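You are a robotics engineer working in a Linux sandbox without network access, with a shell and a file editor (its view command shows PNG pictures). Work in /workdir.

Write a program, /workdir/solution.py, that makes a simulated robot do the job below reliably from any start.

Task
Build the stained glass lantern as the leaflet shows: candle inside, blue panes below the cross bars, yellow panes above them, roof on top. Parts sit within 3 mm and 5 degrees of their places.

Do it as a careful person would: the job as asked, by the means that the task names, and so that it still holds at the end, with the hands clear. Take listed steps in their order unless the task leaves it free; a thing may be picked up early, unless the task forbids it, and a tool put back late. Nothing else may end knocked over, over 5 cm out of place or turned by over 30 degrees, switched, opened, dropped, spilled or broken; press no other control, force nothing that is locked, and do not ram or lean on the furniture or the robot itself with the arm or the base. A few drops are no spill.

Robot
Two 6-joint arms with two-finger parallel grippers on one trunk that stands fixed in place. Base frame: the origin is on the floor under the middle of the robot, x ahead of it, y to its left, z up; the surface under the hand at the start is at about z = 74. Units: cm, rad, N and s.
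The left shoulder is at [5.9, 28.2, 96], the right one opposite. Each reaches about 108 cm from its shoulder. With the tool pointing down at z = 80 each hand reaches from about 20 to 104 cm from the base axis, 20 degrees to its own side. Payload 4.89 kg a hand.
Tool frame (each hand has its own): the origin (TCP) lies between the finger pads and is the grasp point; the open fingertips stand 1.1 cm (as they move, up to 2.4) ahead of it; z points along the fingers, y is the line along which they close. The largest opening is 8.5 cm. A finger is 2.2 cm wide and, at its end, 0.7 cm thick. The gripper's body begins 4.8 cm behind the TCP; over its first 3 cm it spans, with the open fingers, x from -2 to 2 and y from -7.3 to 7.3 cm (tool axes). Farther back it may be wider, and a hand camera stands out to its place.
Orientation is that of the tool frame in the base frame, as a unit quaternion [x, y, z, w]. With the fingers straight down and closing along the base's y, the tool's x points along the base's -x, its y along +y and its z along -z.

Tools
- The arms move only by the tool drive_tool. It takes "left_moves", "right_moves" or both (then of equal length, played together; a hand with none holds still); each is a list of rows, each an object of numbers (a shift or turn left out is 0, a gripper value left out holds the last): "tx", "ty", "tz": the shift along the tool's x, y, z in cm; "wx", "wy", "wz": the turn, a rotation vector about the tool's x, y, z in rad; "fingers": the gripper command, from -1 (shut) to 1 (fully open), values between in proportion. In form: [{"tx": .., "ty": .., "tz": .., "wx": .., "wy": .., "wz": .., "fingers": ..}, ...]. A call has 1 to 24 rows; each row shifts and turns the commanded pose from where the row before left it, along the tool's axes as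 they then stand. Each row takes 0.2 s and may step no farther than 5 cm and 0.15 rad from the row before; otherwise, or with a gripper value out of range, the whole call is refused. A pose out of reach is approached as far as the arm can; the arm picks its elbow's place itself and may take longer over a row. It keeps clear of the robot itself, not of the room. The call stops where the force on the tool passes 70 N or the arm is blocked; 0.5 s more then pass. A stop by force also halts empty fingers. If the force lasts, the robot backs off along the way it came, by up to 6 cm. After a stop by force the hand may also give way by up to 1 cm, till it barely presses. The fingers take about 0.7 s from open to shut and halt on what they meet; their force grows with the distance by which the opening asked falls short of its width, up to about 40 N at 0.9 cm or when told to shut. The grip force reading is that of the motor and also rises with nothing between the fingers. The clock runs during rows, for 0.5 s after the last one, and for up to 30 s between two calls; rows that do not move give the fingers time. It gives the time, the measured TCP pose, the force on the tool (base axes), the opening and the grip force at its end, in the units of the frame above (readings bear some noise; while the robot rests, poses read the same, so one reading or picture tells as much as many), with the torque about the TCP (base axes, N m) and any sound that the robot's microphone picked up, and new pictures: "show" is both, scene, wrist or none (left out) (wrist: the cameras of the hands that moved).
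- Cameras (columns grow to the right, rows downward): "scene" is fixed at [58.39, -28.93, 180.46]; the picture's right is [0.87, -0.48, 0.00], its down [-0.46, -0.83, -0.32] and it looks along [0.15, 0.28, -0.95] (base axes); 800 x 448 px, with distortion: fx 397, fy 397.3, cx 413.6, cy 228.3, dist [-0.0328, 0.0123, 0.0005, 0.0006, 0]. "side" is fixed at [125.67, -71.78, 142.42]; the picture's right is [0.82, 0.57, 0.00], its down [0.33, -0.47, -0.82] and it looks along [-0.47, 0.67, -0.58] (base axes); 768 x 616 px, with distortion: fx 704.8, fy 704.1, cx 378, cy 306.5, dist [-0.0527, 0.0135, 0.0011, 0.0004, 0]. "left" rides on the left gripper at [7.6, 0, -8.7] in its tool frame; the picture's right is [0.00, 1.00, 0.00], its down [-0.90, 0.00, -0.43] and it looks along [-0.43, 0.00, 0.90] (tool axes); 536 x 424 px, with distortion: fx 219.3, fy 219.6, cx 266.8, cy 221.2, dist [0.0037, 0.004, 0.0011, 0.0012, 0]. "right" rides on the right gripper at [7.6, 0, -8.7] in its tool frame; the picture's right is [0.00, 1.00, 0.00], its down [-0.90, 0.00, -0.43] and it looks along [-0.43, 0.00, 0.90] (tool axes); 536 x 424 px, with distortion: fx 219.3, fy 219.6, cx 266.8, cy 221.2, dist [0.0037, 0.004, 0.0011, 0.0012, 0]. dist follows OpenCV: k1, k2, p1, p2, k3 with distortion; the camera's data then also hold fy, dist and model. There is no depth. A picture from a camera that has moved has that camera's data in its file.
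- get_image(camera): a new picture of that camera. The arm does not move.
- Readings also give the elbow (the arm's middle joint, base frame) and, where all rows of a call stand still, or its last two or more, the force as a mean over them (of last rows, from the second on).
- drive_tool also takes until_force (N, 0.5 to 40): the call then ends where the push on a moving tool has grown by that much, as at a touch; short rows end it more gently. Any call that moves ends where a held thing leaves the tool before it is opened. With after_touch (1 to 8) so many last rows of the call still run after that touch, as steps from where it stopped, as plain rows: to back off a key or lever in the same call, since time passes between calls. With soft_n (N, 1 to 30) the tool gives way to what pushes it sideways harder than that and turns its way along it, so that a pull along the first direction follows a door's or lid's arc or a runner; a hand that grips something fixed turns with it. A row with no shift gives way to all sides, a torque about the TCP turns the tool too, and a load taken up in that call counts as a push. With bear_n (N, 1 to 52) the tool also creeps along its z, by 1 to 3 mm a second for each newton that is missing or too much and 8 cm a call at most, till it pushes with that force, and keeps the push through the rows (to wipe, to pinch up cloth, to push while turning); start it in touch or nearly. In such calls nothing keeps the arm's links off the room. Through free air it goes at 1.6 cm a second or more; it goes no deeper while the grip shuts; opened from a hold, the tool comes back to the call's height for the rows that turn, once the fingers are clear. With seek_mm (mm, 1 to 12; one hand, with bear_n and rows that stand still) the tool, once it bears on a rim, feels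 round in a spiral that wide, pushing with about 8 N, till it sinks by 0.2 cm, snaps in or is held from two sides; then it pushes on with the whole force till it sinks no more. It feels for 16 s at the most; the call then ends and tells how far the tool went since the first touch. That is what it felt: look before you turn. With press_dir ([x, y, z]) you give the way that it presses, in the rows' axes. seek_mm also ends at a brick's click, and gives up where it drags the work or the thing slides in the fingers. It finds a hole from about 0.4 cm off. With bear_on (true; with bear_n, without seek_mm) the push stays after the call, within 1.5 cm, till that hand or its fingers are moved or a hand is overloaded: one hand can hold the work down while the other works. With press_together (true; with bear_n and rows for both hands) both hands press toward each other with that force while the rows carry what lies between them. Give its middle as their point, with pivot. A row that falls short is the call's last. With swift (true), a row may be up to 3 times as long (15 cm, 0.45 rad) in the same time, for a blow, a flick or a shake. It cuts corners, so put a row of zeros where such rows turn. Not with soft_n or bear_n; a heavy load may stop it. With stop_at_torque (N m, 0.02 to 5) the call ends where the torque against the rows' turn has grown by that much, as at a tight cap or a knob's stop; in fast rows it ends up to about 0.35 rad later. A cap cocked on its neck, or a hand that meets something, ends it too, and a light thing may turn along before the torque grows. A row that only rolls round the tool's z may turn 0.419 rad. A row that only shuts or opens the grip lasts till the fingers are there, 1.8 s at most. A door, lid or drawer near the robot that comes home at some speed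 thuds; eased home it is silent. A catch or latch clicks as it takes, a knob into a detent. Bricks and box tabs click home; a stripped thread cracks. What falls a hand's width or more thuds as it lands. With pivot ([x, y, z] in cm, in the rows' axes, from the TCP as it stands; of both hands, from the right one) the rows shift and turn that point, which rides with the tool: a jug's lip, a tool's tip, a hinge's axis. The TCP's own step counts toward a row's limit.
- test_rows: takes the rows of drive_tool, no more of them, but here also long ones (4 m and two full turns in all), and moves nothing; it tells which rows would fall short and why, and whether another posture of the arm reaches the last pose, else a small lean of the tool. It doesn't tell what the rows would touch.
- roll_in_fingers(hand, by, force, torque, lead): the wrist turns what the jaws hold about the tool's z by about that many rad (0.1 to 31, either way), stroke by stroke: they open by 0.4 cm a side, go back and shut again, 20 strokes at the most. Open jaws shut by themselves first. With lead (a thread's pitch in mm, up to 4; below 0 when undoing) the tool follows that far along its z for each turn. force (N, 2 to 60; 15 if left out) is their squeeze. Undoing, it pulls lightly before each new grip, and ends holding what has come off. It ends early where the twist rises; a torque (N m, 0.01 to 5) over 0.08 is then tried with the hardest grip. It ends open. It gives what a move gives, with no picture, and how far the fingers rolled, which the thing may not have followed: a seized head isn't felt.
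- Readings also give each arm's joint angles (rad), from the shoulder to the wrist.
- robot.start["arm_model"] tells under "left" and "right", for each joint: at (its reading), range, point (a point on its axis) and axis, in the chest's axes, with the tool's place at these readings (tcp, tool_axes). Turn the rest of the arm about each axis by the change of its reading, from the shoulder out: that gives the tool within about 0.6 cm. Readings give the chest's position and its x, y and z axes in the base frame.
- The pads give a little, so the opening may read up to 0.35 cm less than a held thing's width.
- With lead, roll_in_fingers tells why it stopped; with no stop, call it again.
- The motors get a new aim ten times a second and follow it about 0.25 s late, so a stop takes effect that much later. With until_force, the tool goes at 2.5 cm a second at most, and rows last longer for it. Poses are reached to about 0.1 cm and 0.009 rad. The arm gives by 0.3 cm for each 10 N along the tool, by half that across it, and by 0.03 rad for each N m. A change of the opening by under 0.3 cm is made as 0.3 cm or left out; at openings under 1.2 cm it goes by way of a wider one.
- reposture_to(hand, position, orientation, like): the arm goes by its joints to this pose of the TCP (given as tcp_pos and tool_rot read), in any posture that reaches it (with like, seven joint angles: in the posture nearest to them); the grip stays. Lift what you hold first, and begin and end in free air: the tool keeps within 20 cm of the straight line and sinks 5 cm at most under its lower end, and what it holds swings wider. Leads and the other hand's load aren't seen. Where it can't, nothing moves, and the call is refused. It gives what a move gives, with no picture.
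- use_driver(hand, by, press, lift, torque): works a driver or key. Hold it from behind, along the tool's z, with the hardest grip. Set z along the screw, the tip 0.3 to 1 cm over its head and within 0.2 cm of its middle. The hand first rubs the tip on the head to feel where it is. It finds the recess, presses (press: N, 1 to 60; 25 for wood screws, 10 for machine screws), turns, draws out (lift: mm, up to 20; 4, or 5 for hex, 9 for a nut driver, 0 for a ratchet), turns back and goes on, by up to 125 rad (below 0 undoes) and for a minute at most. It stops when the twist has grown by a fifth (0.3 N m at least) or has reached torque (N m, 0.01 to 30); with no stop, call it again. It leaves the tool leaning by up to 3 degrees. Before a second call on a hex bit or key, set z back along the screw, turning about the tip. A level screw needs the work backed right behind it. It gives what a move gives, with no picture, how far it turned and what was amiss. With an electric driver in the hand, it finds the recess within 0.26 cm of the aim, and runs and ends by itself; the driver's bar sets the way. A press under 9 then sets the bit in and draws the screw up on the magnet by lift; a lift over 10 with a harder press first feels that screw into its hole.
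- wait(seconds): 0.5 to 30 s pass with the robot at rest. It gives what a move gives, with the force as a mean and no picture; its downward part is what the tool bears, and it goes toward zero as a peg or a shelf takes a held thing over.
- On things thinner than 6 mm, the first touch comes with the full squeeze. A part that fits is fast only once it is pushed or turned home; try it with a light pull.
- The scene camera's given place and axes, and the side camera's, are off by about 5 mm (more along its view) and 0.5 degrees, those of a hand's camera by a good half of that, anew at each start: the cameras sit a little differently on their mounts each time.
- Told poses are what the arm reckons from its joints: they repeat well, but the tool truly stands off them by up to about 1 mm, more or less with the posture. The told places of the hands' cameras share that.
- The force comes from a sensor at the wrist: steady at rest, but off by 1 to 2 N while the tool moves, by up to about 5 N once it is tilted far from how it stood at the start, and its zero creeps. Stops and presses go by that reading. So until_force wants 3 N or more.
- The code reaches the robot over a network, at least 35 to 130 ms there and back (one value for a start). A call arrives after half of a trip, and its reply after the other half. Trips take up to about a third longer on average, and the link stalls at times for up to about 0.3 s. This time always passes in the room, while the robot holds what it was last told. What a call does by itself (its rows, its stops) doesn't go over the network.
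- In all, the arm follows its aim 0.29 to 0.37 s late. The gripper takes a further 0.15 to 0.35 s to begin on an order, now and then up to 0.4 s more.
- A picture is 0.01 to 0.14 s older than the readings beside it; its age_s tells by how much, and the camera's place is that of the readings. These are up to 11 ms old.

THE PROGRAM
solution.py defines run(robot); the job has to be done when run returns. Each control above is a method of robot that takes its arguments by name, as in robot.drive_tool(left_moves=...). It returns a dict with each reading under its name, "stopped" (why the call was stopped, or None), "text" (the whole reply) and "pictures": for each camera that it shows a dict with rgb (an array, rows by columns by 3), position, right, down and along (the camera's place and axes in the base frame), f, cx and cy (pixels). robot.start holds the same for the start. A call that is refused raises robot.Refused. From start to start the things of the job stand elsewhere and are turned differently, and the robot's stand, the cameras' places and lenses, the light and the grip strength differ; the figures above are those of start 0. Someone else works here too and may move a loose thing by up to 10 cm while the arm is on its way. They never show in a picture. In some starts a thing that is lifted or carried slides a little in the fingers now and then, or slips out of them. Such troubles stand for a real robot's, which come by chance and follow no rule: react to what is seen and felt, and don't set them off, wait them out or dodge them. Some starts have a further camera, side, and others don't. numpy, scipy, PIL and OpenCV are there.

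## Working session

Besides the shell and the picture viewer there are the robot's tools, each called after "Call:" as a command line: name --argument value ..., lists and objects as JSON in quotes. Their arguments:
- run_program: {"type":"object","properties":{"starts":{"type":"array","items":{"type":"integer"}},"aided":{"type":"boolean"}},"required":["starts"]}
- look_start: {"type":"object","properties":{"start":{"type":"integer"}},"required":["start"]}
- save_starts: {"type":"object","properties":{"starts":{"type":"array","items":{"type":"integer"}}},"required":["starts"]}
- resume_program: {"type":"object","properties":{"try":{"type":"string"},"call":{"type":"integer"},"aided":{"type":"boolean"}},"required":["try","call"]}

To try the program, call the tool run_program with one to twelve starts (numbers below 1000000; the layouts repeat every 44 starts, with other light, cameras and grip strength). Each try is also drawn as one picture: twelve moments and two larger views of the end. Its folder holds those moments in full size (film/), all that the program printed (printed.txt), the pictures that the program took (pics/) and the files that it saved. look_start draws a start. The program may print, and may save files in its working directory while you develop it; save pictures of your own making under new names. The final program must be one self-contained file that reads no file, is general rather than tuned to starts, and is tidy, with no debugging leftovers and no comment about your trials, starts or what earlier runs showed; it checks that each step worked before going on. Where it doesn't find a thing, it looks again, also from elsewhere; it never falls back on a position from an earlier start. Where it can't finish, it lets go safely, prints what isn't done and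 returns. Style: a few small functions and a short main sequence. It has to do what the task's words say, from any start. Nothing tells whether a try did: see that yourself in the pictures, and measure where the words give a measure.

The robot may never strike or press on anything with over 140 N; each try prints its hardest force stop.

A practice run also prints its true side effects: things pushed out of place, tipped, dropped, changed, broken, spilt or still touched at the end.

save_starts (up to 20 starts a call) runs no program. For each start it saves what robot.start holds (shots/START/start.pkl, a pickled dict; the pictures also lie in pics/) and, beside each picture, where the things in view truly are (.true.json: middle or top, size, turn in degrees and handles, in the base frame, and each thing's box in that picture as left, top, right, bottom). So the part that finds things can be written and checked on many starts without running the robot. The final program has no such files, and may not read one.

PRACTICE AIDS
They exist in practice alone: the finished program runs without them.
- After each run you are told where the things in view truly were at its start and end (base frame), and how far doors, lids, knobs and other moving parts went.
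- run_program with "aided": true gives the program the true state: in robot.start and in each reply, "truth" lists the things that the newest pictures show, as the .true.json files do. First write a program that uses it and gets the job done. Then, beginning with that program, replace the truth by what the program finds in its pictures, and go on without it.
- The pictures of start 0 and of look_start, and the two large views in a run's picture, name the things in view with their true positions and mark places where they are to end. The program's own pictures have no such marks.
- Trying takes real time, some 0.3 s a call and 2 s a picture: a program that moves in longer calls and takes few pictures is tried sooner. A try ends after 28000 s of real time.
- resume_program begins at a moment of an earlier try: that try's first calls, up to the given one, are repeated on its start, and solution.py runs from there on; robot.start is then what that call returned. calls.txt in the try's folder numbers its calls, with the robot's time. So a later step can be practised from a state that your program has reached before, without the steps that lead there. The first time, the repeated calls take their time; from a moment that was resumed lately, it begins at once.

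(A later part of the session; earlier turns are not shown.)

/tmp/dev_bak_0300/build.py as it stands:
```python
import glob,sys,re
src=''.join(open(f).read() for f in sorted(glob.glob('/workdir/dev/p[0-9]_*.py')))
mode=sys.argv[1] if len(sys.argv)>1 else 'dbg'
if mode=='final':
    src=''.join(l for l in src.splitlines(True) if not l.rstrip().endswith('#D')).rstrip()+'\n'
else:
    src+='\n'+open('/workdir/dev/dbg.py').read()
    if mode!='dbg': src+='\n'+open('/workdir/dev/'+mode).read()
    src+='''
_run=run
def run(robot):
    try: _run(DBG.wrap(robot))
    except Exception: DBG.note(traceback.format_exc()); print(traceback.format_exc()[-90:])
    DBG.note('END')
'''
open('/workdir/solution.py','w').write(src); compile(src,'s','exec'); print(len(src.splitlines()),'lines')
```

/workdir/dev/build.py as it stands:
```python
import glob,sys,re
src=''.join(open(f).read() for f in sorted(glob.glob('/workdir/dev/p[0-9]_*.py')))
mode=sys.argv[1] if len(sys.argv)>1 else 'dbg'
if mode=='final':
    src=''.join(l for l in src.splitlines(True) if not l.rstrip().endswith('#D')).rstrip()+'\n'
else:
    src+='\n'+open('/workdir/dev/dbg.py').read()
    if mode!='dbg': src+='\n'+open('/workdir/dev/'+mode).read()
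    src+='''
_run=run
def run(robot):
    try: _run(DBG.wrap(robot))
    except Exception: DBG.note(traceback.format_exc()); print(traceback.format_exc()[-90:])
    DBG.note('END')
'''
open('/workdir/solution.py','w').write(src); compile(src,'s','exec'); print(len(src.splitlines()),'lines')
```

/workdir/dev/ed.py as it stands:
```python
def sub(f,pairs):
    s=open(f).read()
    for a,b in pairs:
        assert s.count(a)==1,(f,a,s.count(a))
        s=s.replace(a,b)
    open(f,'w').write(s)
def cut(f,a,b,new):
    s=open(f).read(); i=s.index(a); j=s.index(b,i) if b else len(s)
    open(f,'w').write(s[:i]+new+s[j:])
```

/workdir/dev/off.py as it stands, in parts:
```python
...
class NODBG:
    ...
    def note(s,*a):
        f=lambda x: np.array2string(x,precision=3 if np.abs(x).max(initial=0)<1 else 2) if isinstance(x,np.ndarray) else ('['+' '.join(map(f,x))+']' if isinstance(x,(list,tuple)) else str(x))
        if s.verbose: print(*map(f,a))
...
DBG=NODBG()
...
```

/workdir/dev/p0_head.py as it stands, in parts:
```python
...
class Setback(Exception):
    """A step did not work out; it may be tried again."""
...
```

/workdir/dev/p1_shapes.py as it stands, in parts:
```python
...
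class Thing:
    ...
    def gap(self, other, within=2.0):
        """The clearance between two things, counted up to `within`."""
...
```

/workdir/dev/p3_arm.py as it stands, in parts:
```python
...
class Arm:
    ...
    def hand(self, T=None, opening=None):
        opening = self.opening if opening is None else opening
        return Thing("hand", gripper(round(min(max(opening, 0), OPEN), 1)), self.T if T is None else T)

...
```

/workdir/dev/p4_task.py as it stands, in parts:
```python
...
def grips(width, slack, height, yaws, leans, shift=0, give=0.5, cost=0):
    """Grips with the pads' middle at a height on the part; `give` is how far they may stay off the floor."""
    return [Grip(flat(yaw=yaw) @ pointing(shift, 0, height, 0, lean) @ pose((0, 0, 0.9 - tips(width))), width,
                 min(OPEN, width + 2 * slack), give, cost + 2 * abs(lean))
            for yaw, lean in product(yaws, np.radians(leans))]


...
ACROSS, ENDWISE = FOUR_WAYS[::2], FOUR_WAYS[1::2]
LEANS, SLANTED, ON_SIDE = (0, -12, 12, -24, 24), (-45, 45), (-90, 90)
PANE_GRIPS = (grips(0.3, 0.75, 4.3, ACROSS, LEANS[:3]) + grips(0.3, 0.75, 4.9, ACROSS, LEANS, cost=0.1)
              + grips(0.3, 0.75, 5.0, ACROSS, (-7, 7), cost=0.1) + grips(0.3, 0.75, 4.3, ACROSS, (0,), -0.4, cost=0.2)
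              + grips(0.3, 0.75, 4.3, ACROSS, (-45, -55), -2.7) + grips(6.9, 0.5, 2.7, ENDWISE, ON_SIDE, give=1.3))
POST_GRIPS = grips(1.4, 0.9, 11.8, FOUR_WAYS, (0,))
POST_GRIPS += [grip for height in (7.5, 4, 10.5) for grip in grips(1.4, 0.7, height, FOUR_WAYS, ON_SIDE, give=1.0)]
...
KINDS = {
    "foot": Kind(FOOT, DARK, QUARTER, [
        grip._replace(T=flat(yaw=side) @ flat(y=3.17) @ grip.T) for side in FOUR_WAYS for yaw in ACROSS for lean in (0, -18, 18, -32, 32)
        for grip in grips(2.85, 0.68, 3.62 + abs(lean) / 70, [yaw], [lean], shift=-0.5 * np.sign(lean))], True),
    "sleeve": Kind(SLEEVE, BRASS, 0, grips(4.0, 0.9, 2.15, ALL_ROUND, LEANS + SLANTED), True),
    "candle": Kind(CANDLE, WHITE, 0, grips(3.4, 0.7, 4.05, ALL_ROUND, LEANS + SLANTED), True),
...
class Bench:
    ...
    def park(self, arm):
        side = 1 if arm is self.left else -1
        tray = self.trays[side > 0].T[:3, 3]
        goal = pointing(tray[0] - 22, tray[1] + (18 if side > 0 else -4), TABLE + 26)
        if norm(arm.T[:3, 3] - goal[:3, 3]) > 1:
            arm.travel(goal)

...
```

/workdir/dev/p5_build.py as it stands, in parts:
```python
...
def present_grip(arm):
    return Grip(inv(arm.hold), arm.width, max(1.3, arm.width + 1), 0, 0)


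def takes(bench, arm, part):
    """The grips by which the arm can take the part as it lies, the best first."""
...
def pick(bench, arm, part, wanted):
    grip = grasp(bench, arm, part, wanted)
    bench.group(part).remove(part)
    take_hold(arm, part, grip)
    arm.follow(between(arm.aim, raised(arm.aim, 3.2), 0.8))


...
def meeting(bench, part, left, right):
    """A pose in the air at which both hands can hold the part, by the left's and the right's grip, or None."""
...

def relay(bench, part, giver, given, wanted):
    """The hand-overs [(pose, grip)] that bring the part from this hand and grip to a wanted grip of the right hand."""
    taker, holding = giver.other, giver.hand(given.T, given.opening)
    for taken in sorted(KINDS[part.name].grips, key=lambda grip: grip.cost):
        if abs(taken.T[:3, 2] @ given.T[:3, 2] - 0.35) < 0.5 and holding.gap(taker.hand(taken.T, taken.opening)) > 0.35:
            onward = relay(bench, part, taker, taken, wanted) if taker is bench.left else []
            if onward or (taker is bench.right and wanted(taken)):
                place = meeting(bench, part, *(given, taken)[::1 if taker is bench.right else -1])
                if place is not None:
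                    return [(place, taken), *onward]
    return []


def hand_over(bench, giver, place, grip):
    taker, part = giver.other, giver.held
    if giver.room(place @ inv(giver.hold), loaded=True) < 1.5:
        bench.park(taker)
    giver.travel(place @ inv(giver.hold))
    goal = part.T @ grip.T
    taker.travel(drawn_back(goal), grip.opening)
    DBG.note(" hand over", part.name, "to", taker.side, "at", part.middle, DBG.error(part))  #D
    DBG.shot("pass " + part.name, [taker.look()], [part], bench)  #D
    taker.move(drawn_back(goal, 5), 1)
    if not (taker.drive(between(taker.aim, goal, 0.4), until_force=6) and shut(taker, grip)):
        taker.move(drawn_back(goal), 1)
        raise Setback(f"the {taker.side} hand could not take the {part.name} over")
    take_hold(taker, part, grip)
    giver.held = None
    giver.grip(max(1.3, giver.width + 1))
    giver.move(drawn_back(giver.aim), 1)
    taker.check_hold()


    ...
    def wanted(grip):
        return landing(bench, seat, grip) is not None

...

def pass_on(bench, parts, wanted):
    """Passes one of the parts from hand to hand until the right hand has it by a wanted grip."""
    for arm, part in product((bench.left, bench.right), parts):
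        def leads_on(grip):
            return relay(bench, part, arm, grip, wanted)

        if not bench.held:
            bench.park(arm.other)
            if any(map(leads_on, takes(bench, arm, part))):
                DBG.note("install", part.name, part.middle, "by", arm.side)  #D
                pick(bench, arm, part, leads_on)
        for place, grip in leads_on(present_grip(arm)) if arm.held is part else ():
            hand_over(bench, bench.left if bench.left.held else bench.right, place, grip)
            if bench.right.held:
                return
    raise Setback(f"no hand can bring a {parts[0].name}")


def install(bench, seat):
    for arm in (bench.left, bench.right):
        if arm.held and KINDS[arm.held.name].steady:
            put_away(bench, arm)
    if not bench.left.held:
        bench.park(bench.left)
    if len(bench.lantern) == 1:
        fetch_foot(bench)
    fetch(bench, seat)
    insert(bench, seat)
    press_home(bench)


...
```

```bash
cd /workdir/dev; cat > /tmp/e1.py <<'EOF'
from ed import *
sub('p4_task.py',[('''PANE_GRIPS = (grips(0.3, 0.75, 4.3, ACROSS, LEANS[:3]) + grips(0.3, 0.75, 4.9, ACROSS, LEANS, cost=0.1)
              + grips(0.3, 0.75, 5.0, ACROSS, (-7, 7), cost=0.1) + grips(0.3, 0.75, 4.3, ACROSS, (0,), -0.4, cost=0.2)
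              + grips(0.3, 0.75, 4.3, ACROSS, (-45, -55), -2.7) + grips(6.9, 0.5, 2.7, ENDWISE, ON_SIDE, give=1.3))
''','''PANE_GRIPS = (grips(0.3, 0.75, 4.3, ACROSS, LEANS[:3]) + grips(0.3, 0.75, 4.9, ACROSS, LEANS + (-7, 7), cost=0.1)
              + grips(0.3, 0.75, 4.3, ACROSS, (0,), -0.4, cost=0.2) + grips(0.3, 0.75, 4.3, ACROSS, (0,), -0.8, cost=0.3)
              + grips(0.3, 0.75, 3.3, ACROSS, (-30, -35, -40, -45, -55), -3.0) + grips(6.9, 0.5, 2.7, ENDWISE, ON_SIDE, give=1.3))
''')])
cut('p5_build.py','def relay(','def hand_over(','''def relay(bench, part, giver, given, wanted, count):
    """So many hand-overs [(pose, grip)] that lead from this hand and grip to a wanted grip, or none."""
    taker, holding = giver.other, giver.hand(given.T, given.opening)
    for taken in sorted(KINDS[part.name].grips, key=lambda grip: grip.cost):
        if abs(taken.T[:3, 2] @ given.T[:3, 2] - 0.35) < 0.5 and holding.gap(taker.hand(taken.T, taken.opening)) > 0.35:
            onward = relay(bench, part, taker, taken, wanted, count - 1) if count > 1 else []
            if onward or (count == 1 and wanted(taken)):
                place = meeting(bench, part, *(given, taken)[::1 if taker is bench.right else -1])
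                if place is not None:
                    return [(place, taken), *onward]
    return []


''')
cut('p5_build.py','def pass_on(','def install(','''def pass_on(bench, parts, wanted):
    """Passes one of the parts from hand to hand until the right hand has it by a wanted grip."""
    for (count, arm), part in product(((1, bench.left), (2, bench.right), (3, bench.left)), parts):
        def leads_on(grip):
            return relay(bench, part, arm, grip, wanted, count)

        if not bench.held:
            bench.park(arm.other)
            if any(map(leads_on, takes(bench, arm, part))):
                DBG.note("install", part.name, part.middle, "by", arm.side, count)  #D
                pick(bench, arm, part, leads_on)
        steps = leads_on(present_grip(arm)) if arm.held is part else []
        for giver, (place, grip) in zip((arm, arm.other, arm), steps):
            hand_over(bench, giver, place, grip)
        if steps:
            return
    raise Setback(f"no hand can bring a {parts[0].name}")


''')
EOF
python /tmp/e1.py; python build.py; (timeout 500 python mock.py 0 1 2 3 4 5 6 7 8 9 > /tmp/m1.txt 2>&1 &  timeout 500 python mock.py 10 11 12 13 14 15 16 17 18 19 > /tmp/m2.txt 2>&1; wait); cat /tmp/m1.txt /tmp/m2.txt | cut -c1-220
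```

```text
1482 lines
0 ok 20 sim 856 calls 412 cpu 34 4 1 
1 ok 20 sim 829 calls 403 cpu 32 4 1 
2 SETBACK no hand can bring a blue pane @install fetch pass_on 10 sim 427 calls 209 cpu 15 3 1 
3 SETBACK no hand can bring a blue pane @install fetch pass_on 10 sim 403 calls 193 cpu 14 3 0 
4 ok 20 sim 797 calls 391 cpu 26 2 2 
5 SETBACK no hand can bring a blue pane @install fetch pass_on 10 sim 432 calls 209 cpu 16 4 0 
6 SETBACK no hand can bring a blue pane @install fetch pass_on 10 sim 400 calls 191 cpu 10 3 0 
7 SETBACK no hand can bring a blue pane @install fetch pass_on 8 sim 303 calls 154 cpu 12 2 0 
8 SETBACK no hand can bring a blue pane @install fetch pass_on 10 sim 443 calls 220 cpu 14 4 1 
9 SETBACK no hand can bring a blue pane @install fetch pass_on 10 sim 403 calls 198 cpu 14 3 0 
10 SETBACK no hand can bring a blue pane @install fetch pass_on 9 sim 366 calls 183 cpu 15 3 0 
11 SETBACK no hand can bring a blue pane @install fetch pass_on 10 sim 389 calls 191 cpu 14 2 0 
12 SETBACK no hand can bring a blue pane @install fetch pass_on 8 sim 294 calls 144 cpu 13 1 0 
13 SETBACK no hand can bring a blue pane @install fetch pass_on 10 sim 406 calls 201 cpu 15 3 0 
14 SETBACK no hand can bring a blue pane @install fetch pass_on 10 sim 392 calls 191 cpu 16 3 0 
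15 SETBACK no hand can bring a blue pane @install fetch pass_on 7 sim 223 calls 113 cpu 8 0 0 
16 ok 20 sim 771 calls 367 cpu 26 2 0 
17 SETBACK no hand can bring a blue pane @install fetch pass_on 10 sim 402 calls 198 cpu 14 3 0 
18 ok 20 sim 754 calls 369 cpu 26 2 0 
19 SETBACK no hand can bring a blue pane @install fetch pass_on 10 sim 413 calls 201 cpu 12 3 0 Traceback (most recent call last):
  File "/tmp/e1.py", line 1, in <module>
    from ed import *
ModuleNotFoundError: No module named 'ed'
```

```bash
cd /workdir/dev; PYTHONPATH=. python /tmp/e1.py && python build.py && (timeout 560 python mock.py 2 3 5 6 7 8 9 > /tmp/m1.txt 2>&1 &  timeout 560 python mock.py 10 11 12 13 14 15 17 19 > /tmp/m2.txt 2>&1; wait); cat /tmp/m1.txt /tmp/m2.txt | cut -c1-220
```

```text
1483 lines
2 ok 20 sim 840 calls 401 cpu 33 3 1 
3 ok 20 sim 794 calls 382 cpu 30 3 0 
5 ok 20 sim 847 calls 402 cpu 32 4 0 
6 ok 20 sim 838 calls 396 cpu 31 3 1 
7 ok 20 sim 880 calls 432 cpu 36 7 0 
8 ok 20 sim 894 calls 435 cpu 35 6 1  press cross bar 0.04 -0.04
9 ok 20 sim 841 calls 410 cpu 37 4 1 
10 ok 20 sim 898 calls 443 cpu 37 7 1 
11 ok 20 sim 838 calls 399 cpu 31 4 0  press cross bar 0.04 -0.04
12 ok 20 sim 915 calls 445 cpu 40 5 2 
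13 ok 20 sim 830 calls 402 cpu 33 4 0  press cross bar 0.04 -0.04
14 ok 20 sim 789 calls 382 cpu 33 3 0 
15 ok 20 sim 972 calls 468 cpu 34 9 2 
17 ok 20 sim 826 calls 403 cpu 40 3 1 
19 ok 20 sim 816 calls 391 cpu 30 3 0 
```

```bash
cd /workdir/dev; python build.py; (nohup python mock.py 0 1 4 16 18 20 21 22 23 24 25 26 27 > /tmp/m1.txt 2>&1 &) ; (nohup python mock.py 28 29 30 31 32 33 34 35 36 37 38 39 > /tmp/m2.txt 2>&1 &)
```

```text
1483 lines
```

Call:
run_program --starts '[0,3,4,7,9,15,17,26]' --aided true

```text
start 0: the program ran to its end; ended at 1158 s after 641 calls; force stops 0; side effects: none; picture: runs/012_start0/film.png
truly, at the start (base frame, cm): lantern foot middle [88.4, -12.3, 75.6], turned 85.0 degrees; candle sleeve middle [70.8, -24.1, 76.0], turned -89.0 degrees; battery candle middle [72.1, -33.9, 77.8], turned 177.0 degrees; corner post middle [79.1, -38.4, 82.1], turned -89.0 degrees; lantern pane middle [84.8, 21.7, 77.3], turned -90.0 degrees; lantern pane middle [74.4, 21.7, 77.3], turned -90.0 degrees; cross bar middle [84.8, 3.1, 75.1], turned -90.0 degrees; corner post middle [79.2, -45.2, 82.1], turned -89.0 degrees; lantern pane middle [84.8, 12.5, 77.3], turned -90.0 degrees; lantern pane middle [74.4, 12.5, 77.3], turned -90.0 degrees; cross bar middle [77.3, 4.7, 75.1], turned 41.0 degrees; corner post middle [72.1, -38.6, 82.1], turned -89.0 degrees; lantern pane middle [79.6, 21.7, 77.3], turned -90.0 degrees; lantern pane middle [69.2, 21.7, 77.3], turned -90.0 degrees; cross bar middle [82.4, -2.7, 74.5], turned 9.0 degrees; corner post middle [72.2, -45.4, 82.1], turned -89.0 degrees
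truly, at the end (base frame, cm): lantern foot middle [81.4, -12.4, 75.6], turned 85.0 degrees; candle sleeve middle [81.4, -12.4, 78.0], turned -101.0 degrees; battery candle middle [81.5, -12.4, 80.2], turned -139.0 degrees; corner post middle [77.3, -15.9, 82.3], turned -95.0 degrees; lantern pane middle [77.6, -12.1, 79.9], turned 86.0 degrees; lantern pane middle [77.6, -12.0, 86.3], turned 85.0 degrees; cross bar middle [81.8, -8.6, 83.1], turned 176.0 degrees; corner post middle [78.0, -8.3, 82.3], turned -95.0 degrees; lantern pane middle [81.1, -16.2, 79.9], turned 175.0 degrees; lantern pane middle [81.2, -16.2, 86.3], turned -4.0 degrees; cross bar middle [81.1, -16.2, 83.1], turned -5.0 degrees; corner post middle [84.9, -16.6, 82.3], turned -95.0 degrees; lantern pane middle [81.8, -8.6, 79.9], turned -5.0 degrees; lantern pane middle [81.8, -8.6, 86.3], turned -5.0 degrees; cross bar middle [77.6, -12.1, 83.1], turned 85.0 degrees; corner post middle [85.5, -9.0, 82.3], turned -95.0 degrees
Stopped: the right hand missed the roof. Not fitted: roof.

start 3: the program ran to its end; ended at 1379 s after 771 calls; force stops 0; side effects: none; picture: runs/012_start3/film.png
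truly, at the start (base frame, cm): lantern foot middle [78.5, -15.8, 75.6], turned 104.0 degrees; candle sleeve middle [70.0, -28.2, 76.0], turned -90.0 degrees; battery candle middle [82.6, -44.7, 77.8], turned 172.0 degrees; corner post middle [78.0, -42.6, 82.1], turned -90.0 degrees; lantern pane middle [84.0, 17.7, 77.3], turned -85.0 degrees; lantern pane middle [73.6, 16.8, 77.3], turned -85.0 degrees; cross bar middle [85.8, -0.8, 75.1], turned -85.0 degrees; corner post middle [78.1, -49.4, 82.1], turned -90.0 degrees; lantern pane middle [84.9, 8.6, 77.3], turned -85.0 degrees; lantern pane middle [74.5, 7.6, 77.3], turned -85.0 degrees; cross bar middle [80.6, -2.7, 75.1], turned 137.0 degrees; corner post middle [71.0, -42.7, 82.1], turned -90.0 degrees; lantern pane middle [78.8, 17.2, 77.3], turned -85.0 degrees; lantern pane middle [68.5, 16.3, 77.3], turned -85.0 degrees; cross bar middle [75.4, -1.8, 75.1], turned -85.0 degrees; corner post middle [71.1, -49.5, 82.1], turned -90.0 degrees
truly, at the end (base frame, cm): lantern foot middle [78.5, -15.8, 75.6], turned 104.0 degrees; candle sleeve middle [78.5, -15.8, 78.0], turned -87.0 degrees; battery candle middle [78.5, -15.8, 80.2], turned 160.0 degrees; corner post middle [81.3, -11.1, 82.3], turned -76.0 degrees; lantern pane middle [77.6, -12.0, 79.9], turned 14.0 degrees; lantern pane middle [77.7, -12.1, 86.3], turned 15.0 degrees; cross bar middle [77.7, -12.0, 83.1], turned 14.0 degrees; corner post middle [73.9, -13.0, 82.3], turned -76.0 degrees; lantern pane middle [82.3, -14.9, 79.9], turned 104.0 degrees; lantern pane middle [82.3, -14.8, 86.3], turned -76.0 degrees; cross bar middle [74.9, -16.7, 83.1], turned 104.0 degrees; corner post middle [83.2, -18.5, 82.3], turned -76.0 degrees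; lantern pane middle [74.8, -16.7, 79.9], turned -76.0 degrees; lantern pane middle [74.9, -16.7, 86.3], turned -76.0 degrees; cross bar middle [82.3, -14.8, 83.1], turned -76.0 degrees; corner post middle [75.8, -20.4, 82.3], turned -76.0 degrees
Stopped: the right hand missed the roof. Not fitted: roof.

start 4: the program ran to its end; ended at 827 s after 427 calls; force stops 0; side effects: none; picture: runs/012_start4/film.png
truly, at the start (base frame, cm): lantern foot middle [85.1, -22.4, 75.6], turned -91.0 degrees; candle sleeve middle [72.4, -34.3, 76.0], turned -88.0 degrees; battery candle middle [72.6, -41.3, 77.8], turned -88.0 degrees; corner post middle [80.9, -48.5, 82.1], turned -88.0 degrees; lantern pane middle [84.8, 11.7, 77.3], turned -90.0 degrees; lantern pane middle [74.4, 11.7, 77.3], turned -90.0 degrees; cross bar middle [82.4, -13.3, 74.5], turned -164.0 degrees; corner post middle [81.1, -55.3, 82.1], turned -88.0 degrees; lantern pane middle [84.8, 2.5, 77.3], turned -90.0 degrees; lantern pane middle [74.4, 2.5, 77.3], turned -90.0 degrees; cross bar middle [76.8, -2.3, 75.1], turned -88.0 degrees; corner post middle [73.9, -48.8, 82.1], turned -88.0 degrees; lantern pane middle [79.6, 11.7, 77.3], turned -90.0 degrees; lantern pane middle [69.2, 11.7, 77.3], turned -90.0 degrees; cross bar middle [81.7, 1.6, 75.1], turned 93.0 degrees; corner post middle [74.1, -55.6, 82.1], turned -88.0 degrees
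truly, at the end (base frame, cm): lantern foot middle [85.1, -22.4, 75.6], turned -91.0 degrees; candle sleeve middle [85.2, -22.4, 78.0], turned -94.0 degrees; battery candle middle [85.1, -22.4, 80.2], turned -60.0 degrees; corner post middle [81.2, -26.1, 82.3], turned -91.0 degrees; lantern pane middle [80.5, -9.3, 77.3], turned -180.0 degrees; lantern pane middle [74.4, 11.7, 77.3], turned -90.0 degrees; cross bar middle [82.4, -13.3, 74.5], turned -164.0 degrees; corner post middle [81.4, -18.5, 82.3], turned -91.0 degrees; lantern pane middle [85.1, -26.1, 79.9], turned -1.0 degrees; lantern pane middle [74.4, 2.5, 77.3], turned -90.0 degrees; cross bar middle [76.8, -2.3, 75.1], turned -88.0 degrees; corner post middle [88.8, -26.3, 82.3], turned -91.0 degrees; lantern pane middle [85.2, -18.6, 79.9], turned -1.0 degrees; lantern pane middle [69.2, 11.7, 77.3], turned -90.0 degrees; cross bar middle [81.7, 1.6, 75.1], turned 93.0 degrees; corner post middle [89.0, -18.7, 82.3], turned -91.0 degrees
Stopped: the blue pane cannot be fitted as it is held. Not fitted: blue pane, cross bar, cross bar, cross bar, cross bar, yellow pane, yellow pane, yellow pane, yellow pane, roof.

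start 7: the program ran to its end; ended at 929 s after 481 calls; force stops 0; side effects: none; picture: runs/012_start7/film.png
truly, at the start (base frame, cm): lantern foot middle [91.3, -16.5, 75.6], turned 69.0 degrees; candle sleeve middle [75.0, -29.0, 76.0], turned -90.0 degrees; battery candle middle [88.2, -42.1, 77.8], turned -19.0 degrees; corner post middle [83.0, -43.5, 82.1], turned -90.0 degrees; lantern pane middle [90.2, 15.9, 77.3], turned -90.0 degrees; lantern pane middle [79.8, 16.0, 77.3], turned -90.0 degrees; cross bar middle [90.1, -2.7, 75.1], turned -90.0 degrees; corner post middle [83.0, -50.3, 82.1], turned -90.0 degrees; lantern pane middle [90.1, 6.7, 77.3], turned -90.0 degrees; lantern pane middle [79.7, 6.8, 77.3], turned -90.0 degrees; cross bar middle [84.9, -2.7, 75.1], turned -90.0 degrees; corner post middle [76.0, -43.5, 82.1], turned -90.0 degrees; lantern pane middle [85.0, 15.9, 77.3], turned -90.0 degrees; lantern pane middle [74.6, 16.0, 77.3], turned -90.0 degrees; cross bar middle [79.7, -2.6, 75.1], turned -90.0 degrees; corner post middle [76.0, -50.3, 82.1], turned -90.0 degrees
truly, at the end (base frame, cm): lantern foot middle [83.5, -17.5, 75.6], turned 76.0 degrees; candle sleeve middle [83.5, -17.5, 78.0], turned -102.0 degrees; battery candle middle [83.5, -17.5, 80.2], turned -17.0 degrees; corner post middle [78.9, -20.3, 82.3], turned -104.0 degrees; lantern pane middle [81.8, -1.0, 77.3], turned -90.0 degrees; lantern pane middle [79.8, 16.0, 77.3], turned -90.0 degrees; cross bar middle [90.0, -2.7, 75.1], turned -90.0 degrees; corner post middle [80.7, -12.9, 82.3], turned -104.0 degrees; lantern pane middle [84.4, -13.9, 79.9], turned 166.0 degrees; lantern pane middle [79.7, 6.8, 77.3], turned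 -90.0 degrees; cross bar middle [84.8, -2.7, 75.1], turned -90.0 degrees; corner post middle [86.3, -22.1, 82.3], turned -104.0 degrees; lantern pane middle [82.5, -21.2, 79.9], turned -14.0 degrees; lantern pane middle [74.6, 16.0, 77.3], turned -90.0 degrees; cross bar middle [79.6, -2.6, 75.1], turned -90.0 degrees; corner post middle [88.1, -14.7, 82.3], turned -104.0 degrees
Stopped: the blue pane cannot be fitted as it is held. Not fitted: blue pane, cross bar, cross bar, cross bar, cross bar, yellow pane, yellow pane, yellow pane, yellow pane, roof.

start 9: the program ran to its end; ended at 686 s after 363 calls; force stops 0; side effects: none; picture: runs/012_start9/film.png
truly, at the start (base frame, cm): lantern foot middle [85.2, -16.8, 75.6], turned -105.0 degrees; candle sleeve middle [70.0, -29.0, 76.0], turned -90.0 degrees; battery candle middle [71.5, -38.4, 77.8], turned 115.0 degrees; corner post middle [78.0, -43.5, 82.1], turned -90.0 degrees; lantern pane middle [85.8, 16.4, 77.3], turned -91.0 degrees; lantern pane middle [75.4, 16.5, 77.3], turned -91.0 degrees; cross bar middle [85.6, -2.2, 75.1], turned -91.0 degrees; corner post middle [78.0, -50.3, 82.1], turned -90.0 degrees; lantern pane middle [85.7, 7.2, 77.3], turned -91.0 degrees; lantern pane middle [75.3, 7.3, 77.3], turned -91.0 degrees; cross bar middle [80.4, -2.2, 75.1], turned -91.0 degrees; corner post middle [71.0, -43.5, 82.1], turned -90.0 degrees; lantern pane middle [80.6, 16.4, 77.3], turned -91.0 degrees; lantern pane middle [70.2, 16.6, 77.3], turned -91.0 degrees; cross bar middle [75.6, -10.4, 74.5], turned -98.0 degrees; corner post middle [71.0, -50.3, 82.1], turned -90.0 degrees
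truly, at the end (base frame, cm): lantern foot middle [82.4, -16.9, 75.6], turned -106.0 degrees; candle sleeve middle [82.4, -17.0, 78.0], turned -79.0 degrees; battery candle middle [82.4, -17.0, 80.2], turned 83.0 degrees; corner post middle [77.7, -19.6, 82.3], turned -106.0 degrees; lantern pane middle [85.8, 16.4, 77.3], turned -91.0 degrees; lantern pane middle [75.4, 16.5, 77.3], turned -91.0 degrees; cross bar middle [85.6, -2.2, 75.1], turned -91.0 degrees; corner post middle [79.8, -12.2, 82.3], turned -106.0 degrees; lantern pane middle [75.6, -1.3, 77.3], turned -135.0 degrees; lantern pane middle [75.3, 7.3, 77.3], turned -91.0 degrees; cross bar middle [80.4, -2.2, 75.1], turned -91.0 degrees; corner post middle [85.0, -21.7, 82.3], turned -105.0 degrees; lantern pane middle [80.6, 16.4, 77.3], turned -91.0 degrees; lantern pane middle [70.2, 16.6, 77.3], turned -91.0 degrees; cross bar middle [75.6, -10.4, 74.5], turned -98.0 degrees; corner post middle [87.1, -14.3, 82.3], turned -106.0 degrees
Stopped: the blue pane cannot be fitted as it is held. Not fitted: blue pane, blue pane, blue pane, cross bar, cross bar, cross bar, cross bar, yellow pane, yellow pane, yellow pane, yellow pane, roof.

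start 15: the program ran to its end; ended at 1433 s after 758 calls; force stops 0; side effects: none; picture: runs/012_start15/film.png
truly, at the start (base frame, cm): lantern foot middle [90.9, -12.1, 75.6], turned -88.0 degrees; candle sleeve middle [80.0, -24.0, 76.0], turned -90.0 degrees; battery candle middle [91.8, -36.0, 77.8], turned -174.0 degrees; corner post middle [88.0, -38.5, 82.1], turned -90.0 degrees; lantern pane middle [94.8, 21.7, 77.3], turned -90.0 degrees; lantern pane middle [84.4, 21.7, 77.3], turned -90.0 degrees; cross bar middle [89.6, -2.8, 74.5], turned 174.0 degrees; corner post middle [88.0, -45.3, 82.1], turned -90.0 degrees; lantern pane middle [94.8, 12.5, 77.3], turned -90.0 degrees; lantern pane middle [84.4, 12.5, 77.3], turned -90.0 degrees; cross bar middle [89.6, 3.1, 75.1], turned -90.0 degrees; corner post middle [81.0, -38.5, 82.1], turned -90.0 degrees; lantern pane middle [89.6, 21.7, 77.3], turned -90.0 degrees; lantern pane middle [79.2, 21.7, 77.3], turned -90.0 degrees; cross bar middle [84.4, 3.1, 75.1], turned -90.0 degrees; corner post middle [81.0, -45.3, 82.1], turned -90.0 degrees
truly, at the end (base frame, cm): lantern foot middle [81.1, -12.1, 75.6], turned -88.0 degrees; candle sleeve middle [81.2, -12.1, 78.0], turned -98.0 degrees; battery candle middle [81.2, -12.1, 80.2], turned 90.0 degrees; corner post middle [77.2, -8.4, 82.3], turned -88.0 degrees; lantern pane middle [77.4, -12.2, 79.9], turned 92.0 degrees; lantern pane middle [77.3, -12.2, 86.3], turned 92.0 degrees; cross bar middle [81.0, -8.2, 83.1], turned -178.0 degrees; corner post middle [77.4, -16.0, 82.3], turned -88.0 degrees; lantern pane middle [81.2, -15.8, 79.9], turned -178.0 degrees; lantern pane middle [81.3, -15.9, 86.3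], turned -178.0 degrees; cross bar middle [77.4, -12.1, 83.1], turned 92.0 degrees; corner post middle [84.8, -8.2, 82.3], turned -89.0 degrees; lantern pane middle [81.0, -8.3, 79.9], turned 2.0 degrees; lantern pane middle [81.0, -8.2, 86.3], turned -178.0 degrees; cross bar middle [81.2, -15.8, 83.1], turned 1.0 degrees; corner post middle [85.0, -15.8, 82.3], turned -88.0 degrees
Stopped: the right hand missed the roof. Not fitted: roof.

start 17: the program ran to its end; ended at 468 s after 250 calls; force stops 0; side effects: none; picture: runs/012_start17/film.png
truly, at the start (base frame, cm): lantern foot middle [88.7, -15.1, 75.6], turned 168.0 degrees; candle sleeve middle [70.0, -29.0, 76.0], turned -90.0 degrees; battery candle middle [83.6, -44.6, 77.8], turned -58.0 degrees; corner post middle [78.0, -43.5, 82.1], turned -90.0 degrees; lantern pane middle [84.8, 16.7, 77.3], turned -90.0 degrees; lantern pane middle [74.4, 16.7, 77.3], turned -90.0 degrees; cross bar middle [75.8, -3.1, 75.1], turned -126.0 degrees; corner post middle [78.0, -50.3, 82.1], turned -90.0 degrees; lantern pane middle [84.8, 7.5, 77.3], turned -90.0 degrees; lantern pane middle [74.4, 7.5, 77.3], turned -90.0 degrees; cross bar middle [75.1, -14.0, 74.5], turned -107.0 degrees; corner post middle [71.0, -43.5, 82.1], turned -90.0 degrees; lantern pane middle [79.6, 16.7, 77.3], turned -90.0 degrees; lantern pane middle [69.2, 16.7, 77.3], turned -90.0 degrees; cross bar middle [81.6, 2.6, 75.1], turned 92.0 degrees; corner post middle [71.0, -50.3, 82.1], turned -90.0 degrees
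truly, at the end (base frame, cm): lantern foot middle [82.9, -16.1, 75.6], turned 168.0 degrees; candle sleeve middle [82.9, -16.1, 78.0], turned -108.0 degrees; battery candle middle [82.9, -16.1, 80.2], turned -88.0 degrees; corner post middle [87.3, -13.2, 82.3], turned -102.0 degrees; lantern pane middle [84.8, 16.7, 77.3], turned -90.0 degrees; lantern pane middle [74.4, 16.7, 77.3], turned -90.0 degrees; cross bar middle [75.8, -3.1, 75.1], turned -126.0 degrees; corner post middle [78.3, -19.0, 82.3], turned -102.0 degrees; lantern pane middle [84.8, 7.5, 77.3], turned -90.0 degrees; lantern pane middle [74.4, 7.5, 77.3], turned -90.0 degrees; cross bar middle [75.1, -14.0, 74.5], turned -107.0 degrees; corner post middle [67.9, -26.2, 75.6], turned -16.0 degrees; lantern pane middle [79.6, 16.7, 77.3], turned -90.0 degrees; lantern pane middle [69.2, 16.7, 77.3], turned -90.0 degrees; cross bar middle [81.6, 2.6, 75.1], turned 92.0 degrees; corner post middle [85.8, -20.6, 82.3], turned -102.0 degrees
Stopped: no hand can bring a post. Not fitted: post, blue pane, blue pane, blue pane, blue pane, cross bar, cross bar, cross bar, cross bar, yellow pane, yellow pane, yellow pane, yellow pane, roof.

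start 26: the program ran to its end; ended at 484 s after 251 calls; force stops 0; side effects: none; picture: runs/012_start26/film.png
truly, at the start (base frame, cm): lantern foot middle [86.6, -10.8, 75.6], turned -168.0 degrees; candle sleeve middle [72.0, -25.4, 76.0], turned 166.0 degrees; battery candle middle [72.5, -32.8, 77.8], turned 80.0 degrees; corner post middle [80.2, -37.8, 82.1], turned -90.0 degrees; lantern pane middle [84.8, 21.7, 77.3], turned -90.0 degrees; lantern pane middle [74.4, 21.7, 77.3], turned -90.0 degrees; cross bar middle [84.8, 3.1, 75.1], turned -90.0 degrees; corner post middle [80.2, -44.6, 82.1], turned -90.0 degrees; lantern pane middle [84.8, 12.5, 77.3], turned -90.0 degrees; lantern pane middle [74.4, 12.5, 77.3], turned -90.0 degrees; cross bar middle [79.6, 3.1, 75.1], turned -90.0 degrees; corner post middle [73.2, -37.9, 82.1], turned -90.0 degrees; lantern pane middle [79.6, 21.7, 77.3], turned -90.0 degrees; lantern pane middle [69.2, 21.7, 77.3], turned -90.0 degrees; cross bar middle [74.4, 3.1, 75.1], turned -90.0 degrees; corner post middle [73.2, -44.7, 82.1], turned -90.0 degrees
truly, at the end (base frame, cm): lantern foot middle [80.9, -10.9, 75.6], turned -168.0 degrees; candle sleeve middle [79.1, -18.5, 76.4], turned 151.0 degrees; battery candle middle [72.5, -32.8, 77.8], turned 80.0 degrees; corner post middle [80.2, -37.8, 82.1], turned -90.0 degrees; lantern pane middle [84.8, 21.7, 77.3], turned -90.0 degrees; lantern pane middle [74.4, 21.7, 77.3], turned -90.0 degrees; cross bar middle [84.8, 3.1, 75.1], turned -90.0 degrees; corner post middle [80.2, -44.6, 82.1], turned -90.0 degrees; lantern pane middle [84.8, 12.5, 77.3], turned -90.0 degrees; lantern pane middle [74.4, 12.5, 77.3], turned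 -90.0 degrees; cross bar middle [79.6, 3.1, 75.1], turned -90.0 degrees; corner post middle [73.2, -37.9, 82.1], turned -90.0 degrees; lantern pane middle [79.6, 21.7, 77.3], turned -90.0 degrees; lantern pane middle [69.2, 21.7, 77.3], turned -90.0 degrees; cross bar middle [74.4, 3.1, 75.1], turned -90.0 degrees; corner post middle [73.2, -44.7, 82.1], turned -90.0 degrees
Stopped: the sleeve is not where it was. Not fitted: sleeve, candle, post, post, post, post, blue pane, blue pane, blue pane, blue pane, cross bar, cross bar, cross bar, cross bar, yellow pane, yellow pane, yellow pane, yellow pane, roof.
```

```bash
cd /workdir/runs; cat /tmp/m1.txt /tmp/m2.txt | cut -c1-150; for s in 0 3 4 7 9 15 17 26; do echo == $s; grep SETBACK 012_start$s/out.txt | cut -c1-110; done
```

```text
0 ok 20 sim 840 calls 403 cpu 32 3 1 
1 ok 20 sim 815 calls 393 cpu 32 3 1 
4 ok 20 sim 794 calls 391 cpu 29 2 2 
16 ok 20 sim 779 calls 369 cpu 28 2 0 
18 ok 20 sim 756 calls 370 cpu 28 2 0 
20 ok 20 sim 800 calls 382 cpu 30 3 0 
21 ok 20 sim 910 calls 437 cpu 36 7 0 
22 ok 20 sim 838 calls 394 cpu 31 4 0 
23 ok 20 sim 930 calls 454 cpu 43 7 2 
24 ok 20 sim 848 calls 404 cpu 33 4 0 
25 ok 20 sim 781 calls 379 cpu 29 2 0 
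26 ok 20 sim 819 calls 392 cpu 29 3 0 
27 ok 20 sim 820 calls 393 cpu 30 3 0 
28 ok 20 sim 832 calls 390 cpu 26 3 0 
29 ok 20 sim 904 calls 437 cpu 45 7 1 
30 ok 20 sim 859 calls 428 cpu 33 7 0 
31 ok 20 sim 935 calls 457 cpu 33 7 2 
32 ok 20 sim 835 calls 406 cpu 36 3 1 
33 ok 20 sim 891 calls 431 cpu 32 6 1 
34 ok 20 sim 825 calls 402 cpu 32 4 0 
35 ok 20 sim 868 calls 413 cpu 35 5 0 
36 ok 20 sim 818 calls 393 cpu 32 3 0 
37 ok 20 sim 944 calls 463 cpu 29 9 1 
38 ok 20 sim 845 calls 405 cpu 32 3 1 
39 ok 20 sim 759 calls 370 cpu 28 2 0 
== 0
598 1102s c95 SETBACK the right hand missed the roof
605 1111s c95 SETBACK the right hand missed the roof
612 1120s c95 SETBACK the right hand missed the roof
619 1128s c95 SETBACK the right hand missed the roof
626 1137s c96 SETBACK the right hand missed the roof
633 1146s c96 SETBACK the right hand missed the roof
640 1155s c96 SETBACK the right hand missed the roof
== 3
229 385s c42 SETBACK the post does not go in
728 1322s c98 SETBACK the right hand missed the roof
735 1331s c98 SETBACK the right hand missed the roof
742 1340s c98 SETBACK the right hand missed the roof
749 1349s c99 SETBACK the right hand missed the roof
756 1359s c99 SETBACK the right hand missed the roof
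763 1368s c99 SETBACK the right hand missed the roof
770 1377s c99 SETBACK the right hand missed the roof
== 4
287 552s c54 SETBACK the blue pane cannot be fitted as it is held
309 595s c55 SETBACK the blue pane cannot be fitted as it is held
331 637s c56 SETBACK the blue pane cannot be fitted as it is held
353 680s c57 SETBACK the blue pane cannot be fitted as it is held
375 721s c59 SETBACK the blue pane cannot be fitted as it is held
397 764s c60 SETBACK the blue pane cannot be fitted as it is held
419 808s c61 SETBACK the blue pane cannot be fitted as it is held
== 7
355 698s c66 SETBACK the blue pane cannot be fitted as it is held
374 732s c66 SETBACK the blue pane cannot be fitted as it is held
393 766s c67 SETBACK the blue pane cannot be fitted as it is held
412 800s c67 SETBACK the blue pane cannot be fitted as it is held
431 834s c67 SETBACK the blue pane cannot be fitted as it is held
450 867s c68 SETBACK the blue pane cannot be fitted as it is held
469 901s c68 SETBACK the blue pane cannot be fitted as it is held
== 9
235 440s c48 SETBACK the blue pane cannot be fitted as it is held
255 478s c48 SETBACK the blue pane cannot be fitted as it is held
275 516s c48 SETBACK the blue pane cannot be fitted as it is held
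295 554s c49 SETBACK the blue pane cannot be fitted as it is held
315 592s c49 SETBACK the blue pane cannot be fitted as it is held
335 630s c49 SETBACK the blue pane cannot be fitted as it is held
355 668s c50 SETBACK the blue pane cannot be fitted as it is held
== 15
209 396s c46 SETBACK the blue pane cannot be fitted as it is held
229 434s c46 SETBACK the blue pane cannot be fitted as it is held
249 471s c47 SETBACK the blue pane cannot be fitted as it is held
497 965s c72 SETBACK the cross bar is not where it was
715 1376s c115 SETBACK the right hand missed the roof
722 1384s c115 SETBACK the right hand missed the roof
729 1393s c116 SETBACK the right hand missed the roof
736 1403s c116 SETBACK the right hand missed the roof
743 1412s c116 SETBACK the right hand missed the roof
750 1421s c116 SETBACK the right hand missed the roof
757 1430s c117 SETBACK the right hand missed the roof
== 17
110 203s c32 SETBACK the post slipped out of the right hand
216 402s c61 SETBACK the post is not where it was
250 468s c81 SETBACK no hand can bring a post
250 468s c82 SETBACK no hand can bring a post
250 468s c82 SETBACK no hand can bring a post
250 468s c82 SETBACK no hand can bring a post
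250 468s c83 SETBACK no hand can bring a post
250 468s c83 SETBACK no hand can bring a post
== 26
58 112s c29 SETBACK the sleeve slipped out of the right hand
90 172s c44 SETBACK the sleeve is not where it was
122 236s c60 SETBACK the sleeve is not where it was
154 296s c77 SETBACK the sleeve is not where it was
186 361s c94 SETBACK the sleeve is not where it was
218 422s c108 SETBACK the sleeve is not where it was
250 481s c123 SETBACK the sleeve is not where it was
```

View /workdir/runs/012_start0/film.png

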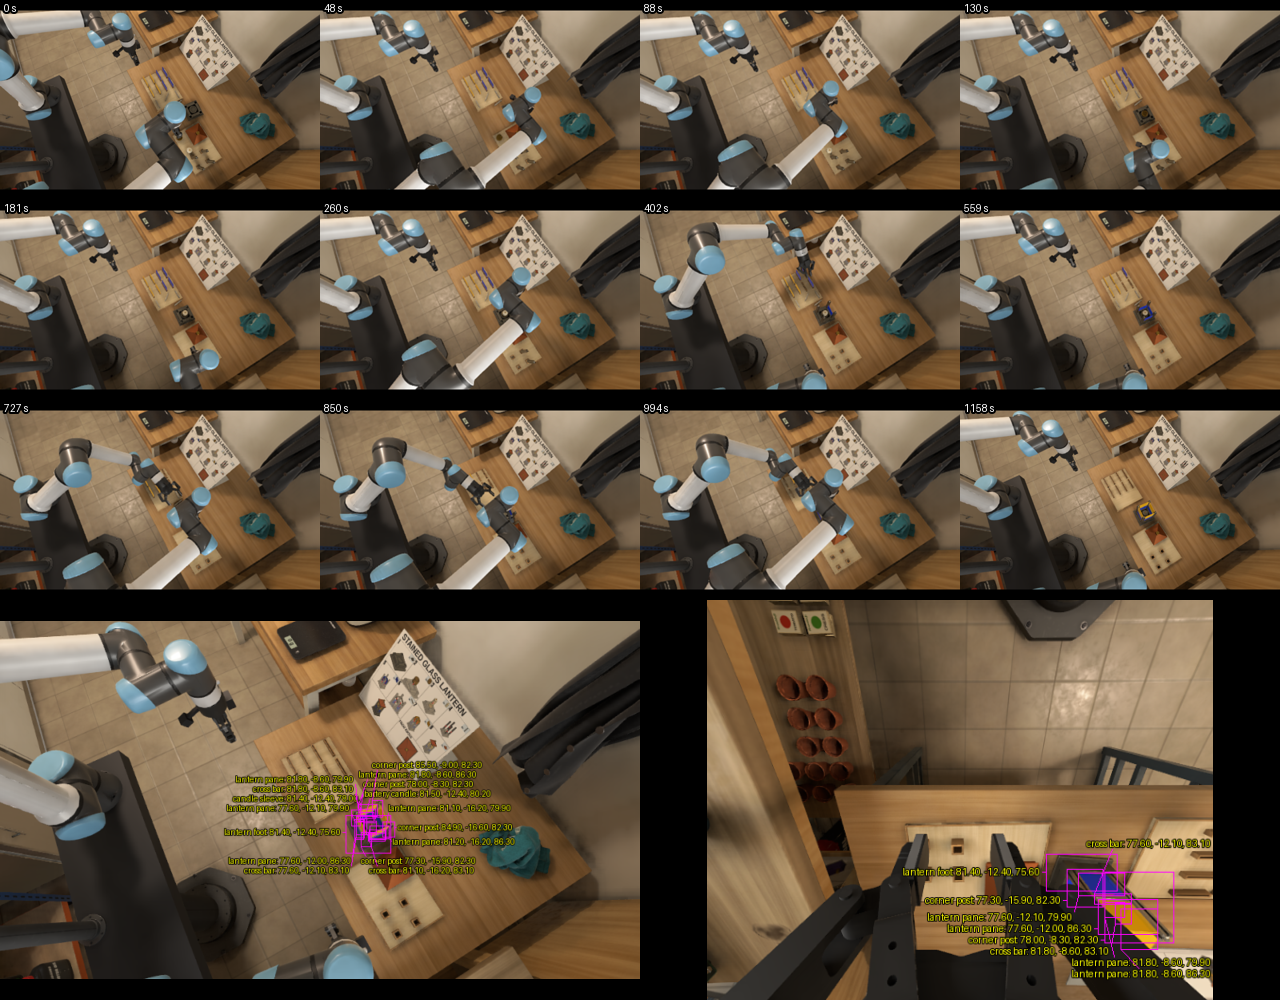

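```bash
cd /workdir/runs; grep -n -A16 'install roof' 012_start0/out.txt | head -18 | cut -c1-230; grep -A12 'install roof' 012_start3/out.txt | head -12 | cut -c1-200;  grep -A12 'install roof' 012_start15/out.txt | head -12 | cut -c1-200
```

```text
557:589 1088s c94 install roof [ 82.02 -27.41  77.75] to [ 0.    0.   14.65]
558-592 1094s c95    grip right 4.1 -> 4.16 F [-0.7  0.   0.3]
559-593 1094s c95     best_fit [0.596 0.555 0.553 0.553 0.555]
560-593 1094s c95   locate roof s 0.60 0.60 at [ 81.73 -27.42  77.75] moved [-0.29   0.001 -0.   ] 0.004 
561-594 1095s c95    settle miss [ 0.013 -0.024  0.038] 0
562-595 1098s c95    drive r [ 81.78 -27.44  81.35] miss [ 0.053 -0.024 -0.022] F [-0.6  0.1  0.2] w 4.16 
563-596 1100s c95    grip right 0 -> 2.21 F [-0.5  0.2  0.1]
564-597 1101s c95    grip right 4.1 -> 4.08 F [-0.4  0.3 -0.1]
565-598 1102s c95 SETBACK the right hand missed the roof
566:598 1102s c95 install roof [ 81.73 -27.42  77.75] to [ 0.    0.   14.65]
567-600 1103s c95     best_fit [0.583 0.543 0.492 0.539 0.537]
568-600 1103s c95   locate roof s 0.58 0.58 at [ 81.66 -27.41  77.75] moved [-0.067  0.007 -0.   ] -0.003 
569-601 1104s c95    settle miss [-0.06   0.041  0.008] 0
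570-602 1107s c95    drive r [ 81.66 -27.36  81.38] miss [0.    0.051 0.008] F [-0.7  0.3 -0.1] w 4.08 
571-603 1108s c95    grip right 0 -> 2.21 F [-0.9  0.3  0.2]
572-604 1109s c95    grip right 4.1 -> 4.08 F [-0.5  0.3 -0.1]
573-605 1111s c95 SETBACK the right hand missed the roof
574:605 1111s c95 install roof [ 81.66 -27.41  77.75] to [ 0.    0.   14.65]
719 1309s c97 install roof [ 80.94 -31.07  77.75] to [ 0.    0.   14.65]
722 1314s c98    grip right 4.1 -> 4.08 F [-1.3 -0.1  0.8]
723 1314s c98     best_fit [0.224 0.551 0.547 0.493 0.231]
723 1314s c98   locate roof s 0.55 0.59 at [ 81.06 -31.49  77.75] moved [ 0.118 -0.416  0.   ] 0.003 
724 1315s c98    settle miss [ 0.013 -0.055 -0.042] 0
725 1317s c98    drive r [ 81.05 -31.54  81.32] miss [-0.007 -0.055 -0.052] F [-1.3  0.   0.8] w 4.08 
726 1319s c98    grip right 0 -> 2.21 F [-1.2  0.1  0.7]
727 1320s c98    grip right 4.1 -> 4.08 F [-1.4  0.4  0.6]
728 1322s c98 SETBACK the right hand missed the roof
728 1322s c98 install roof [ 81.06 -31.49  77.75] to [ 0.    0.   14.65]
730 1323s c98     best_fit [0.615 0.575 0.574 0.57  0.35 ]
730 1323s c98   locate roof s 0.62 0.62 at [ 81.02 -31.5   77.75] moved [-0.033 -0.011  0.   ] 0.001 
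706 1362s c115 install roof [ 91.   -27.5   77.75] to [ 0.    0.   14.65]
708 1366s c115    drive r [ 90.85 -27.69  84.72] miss [-0.145 -0.191 -0.052] F [ 1.2 -0.3  2.9] w 0.0 
709 1368s c115    grip right 4.1 -> 4.17 F [ 1.1 -0.3  2.4]
710 1368s c115     best_fit [0.569 0.529 0.523 0.53  0.515]
710 1368s c115   locate roof s 0.57 0.57 at [ 91.05 -27.46  77.75] moved [ 0.052  0.035 -0.   ] -0.000 
711 1369s c115    settle miss [0.003 0.024 0.018] 0
712 1371s c115    drive r [ 91.08 -27.43  81.4 ] miss [0.033 0.034 0.028] F [ 1.2 -0.3  2.6] w 4.17 
713 1373s c115    grip right 0 -> 2.19 F [ 0.6 -0.7  2.7]
714 1374s c115    grip right 4.1 -> 4.11 F [ 1.2 -0.5  2.4]
715 1376s c115 SETBACK the right hand missed the roof
715 1376s c115 install roof [ 91.05 -27.46  77.75] to [ 0.    0.   14.65]
717 1376s c115     best_fit [0.533 0.493 0.493 0.489 0.478]
```

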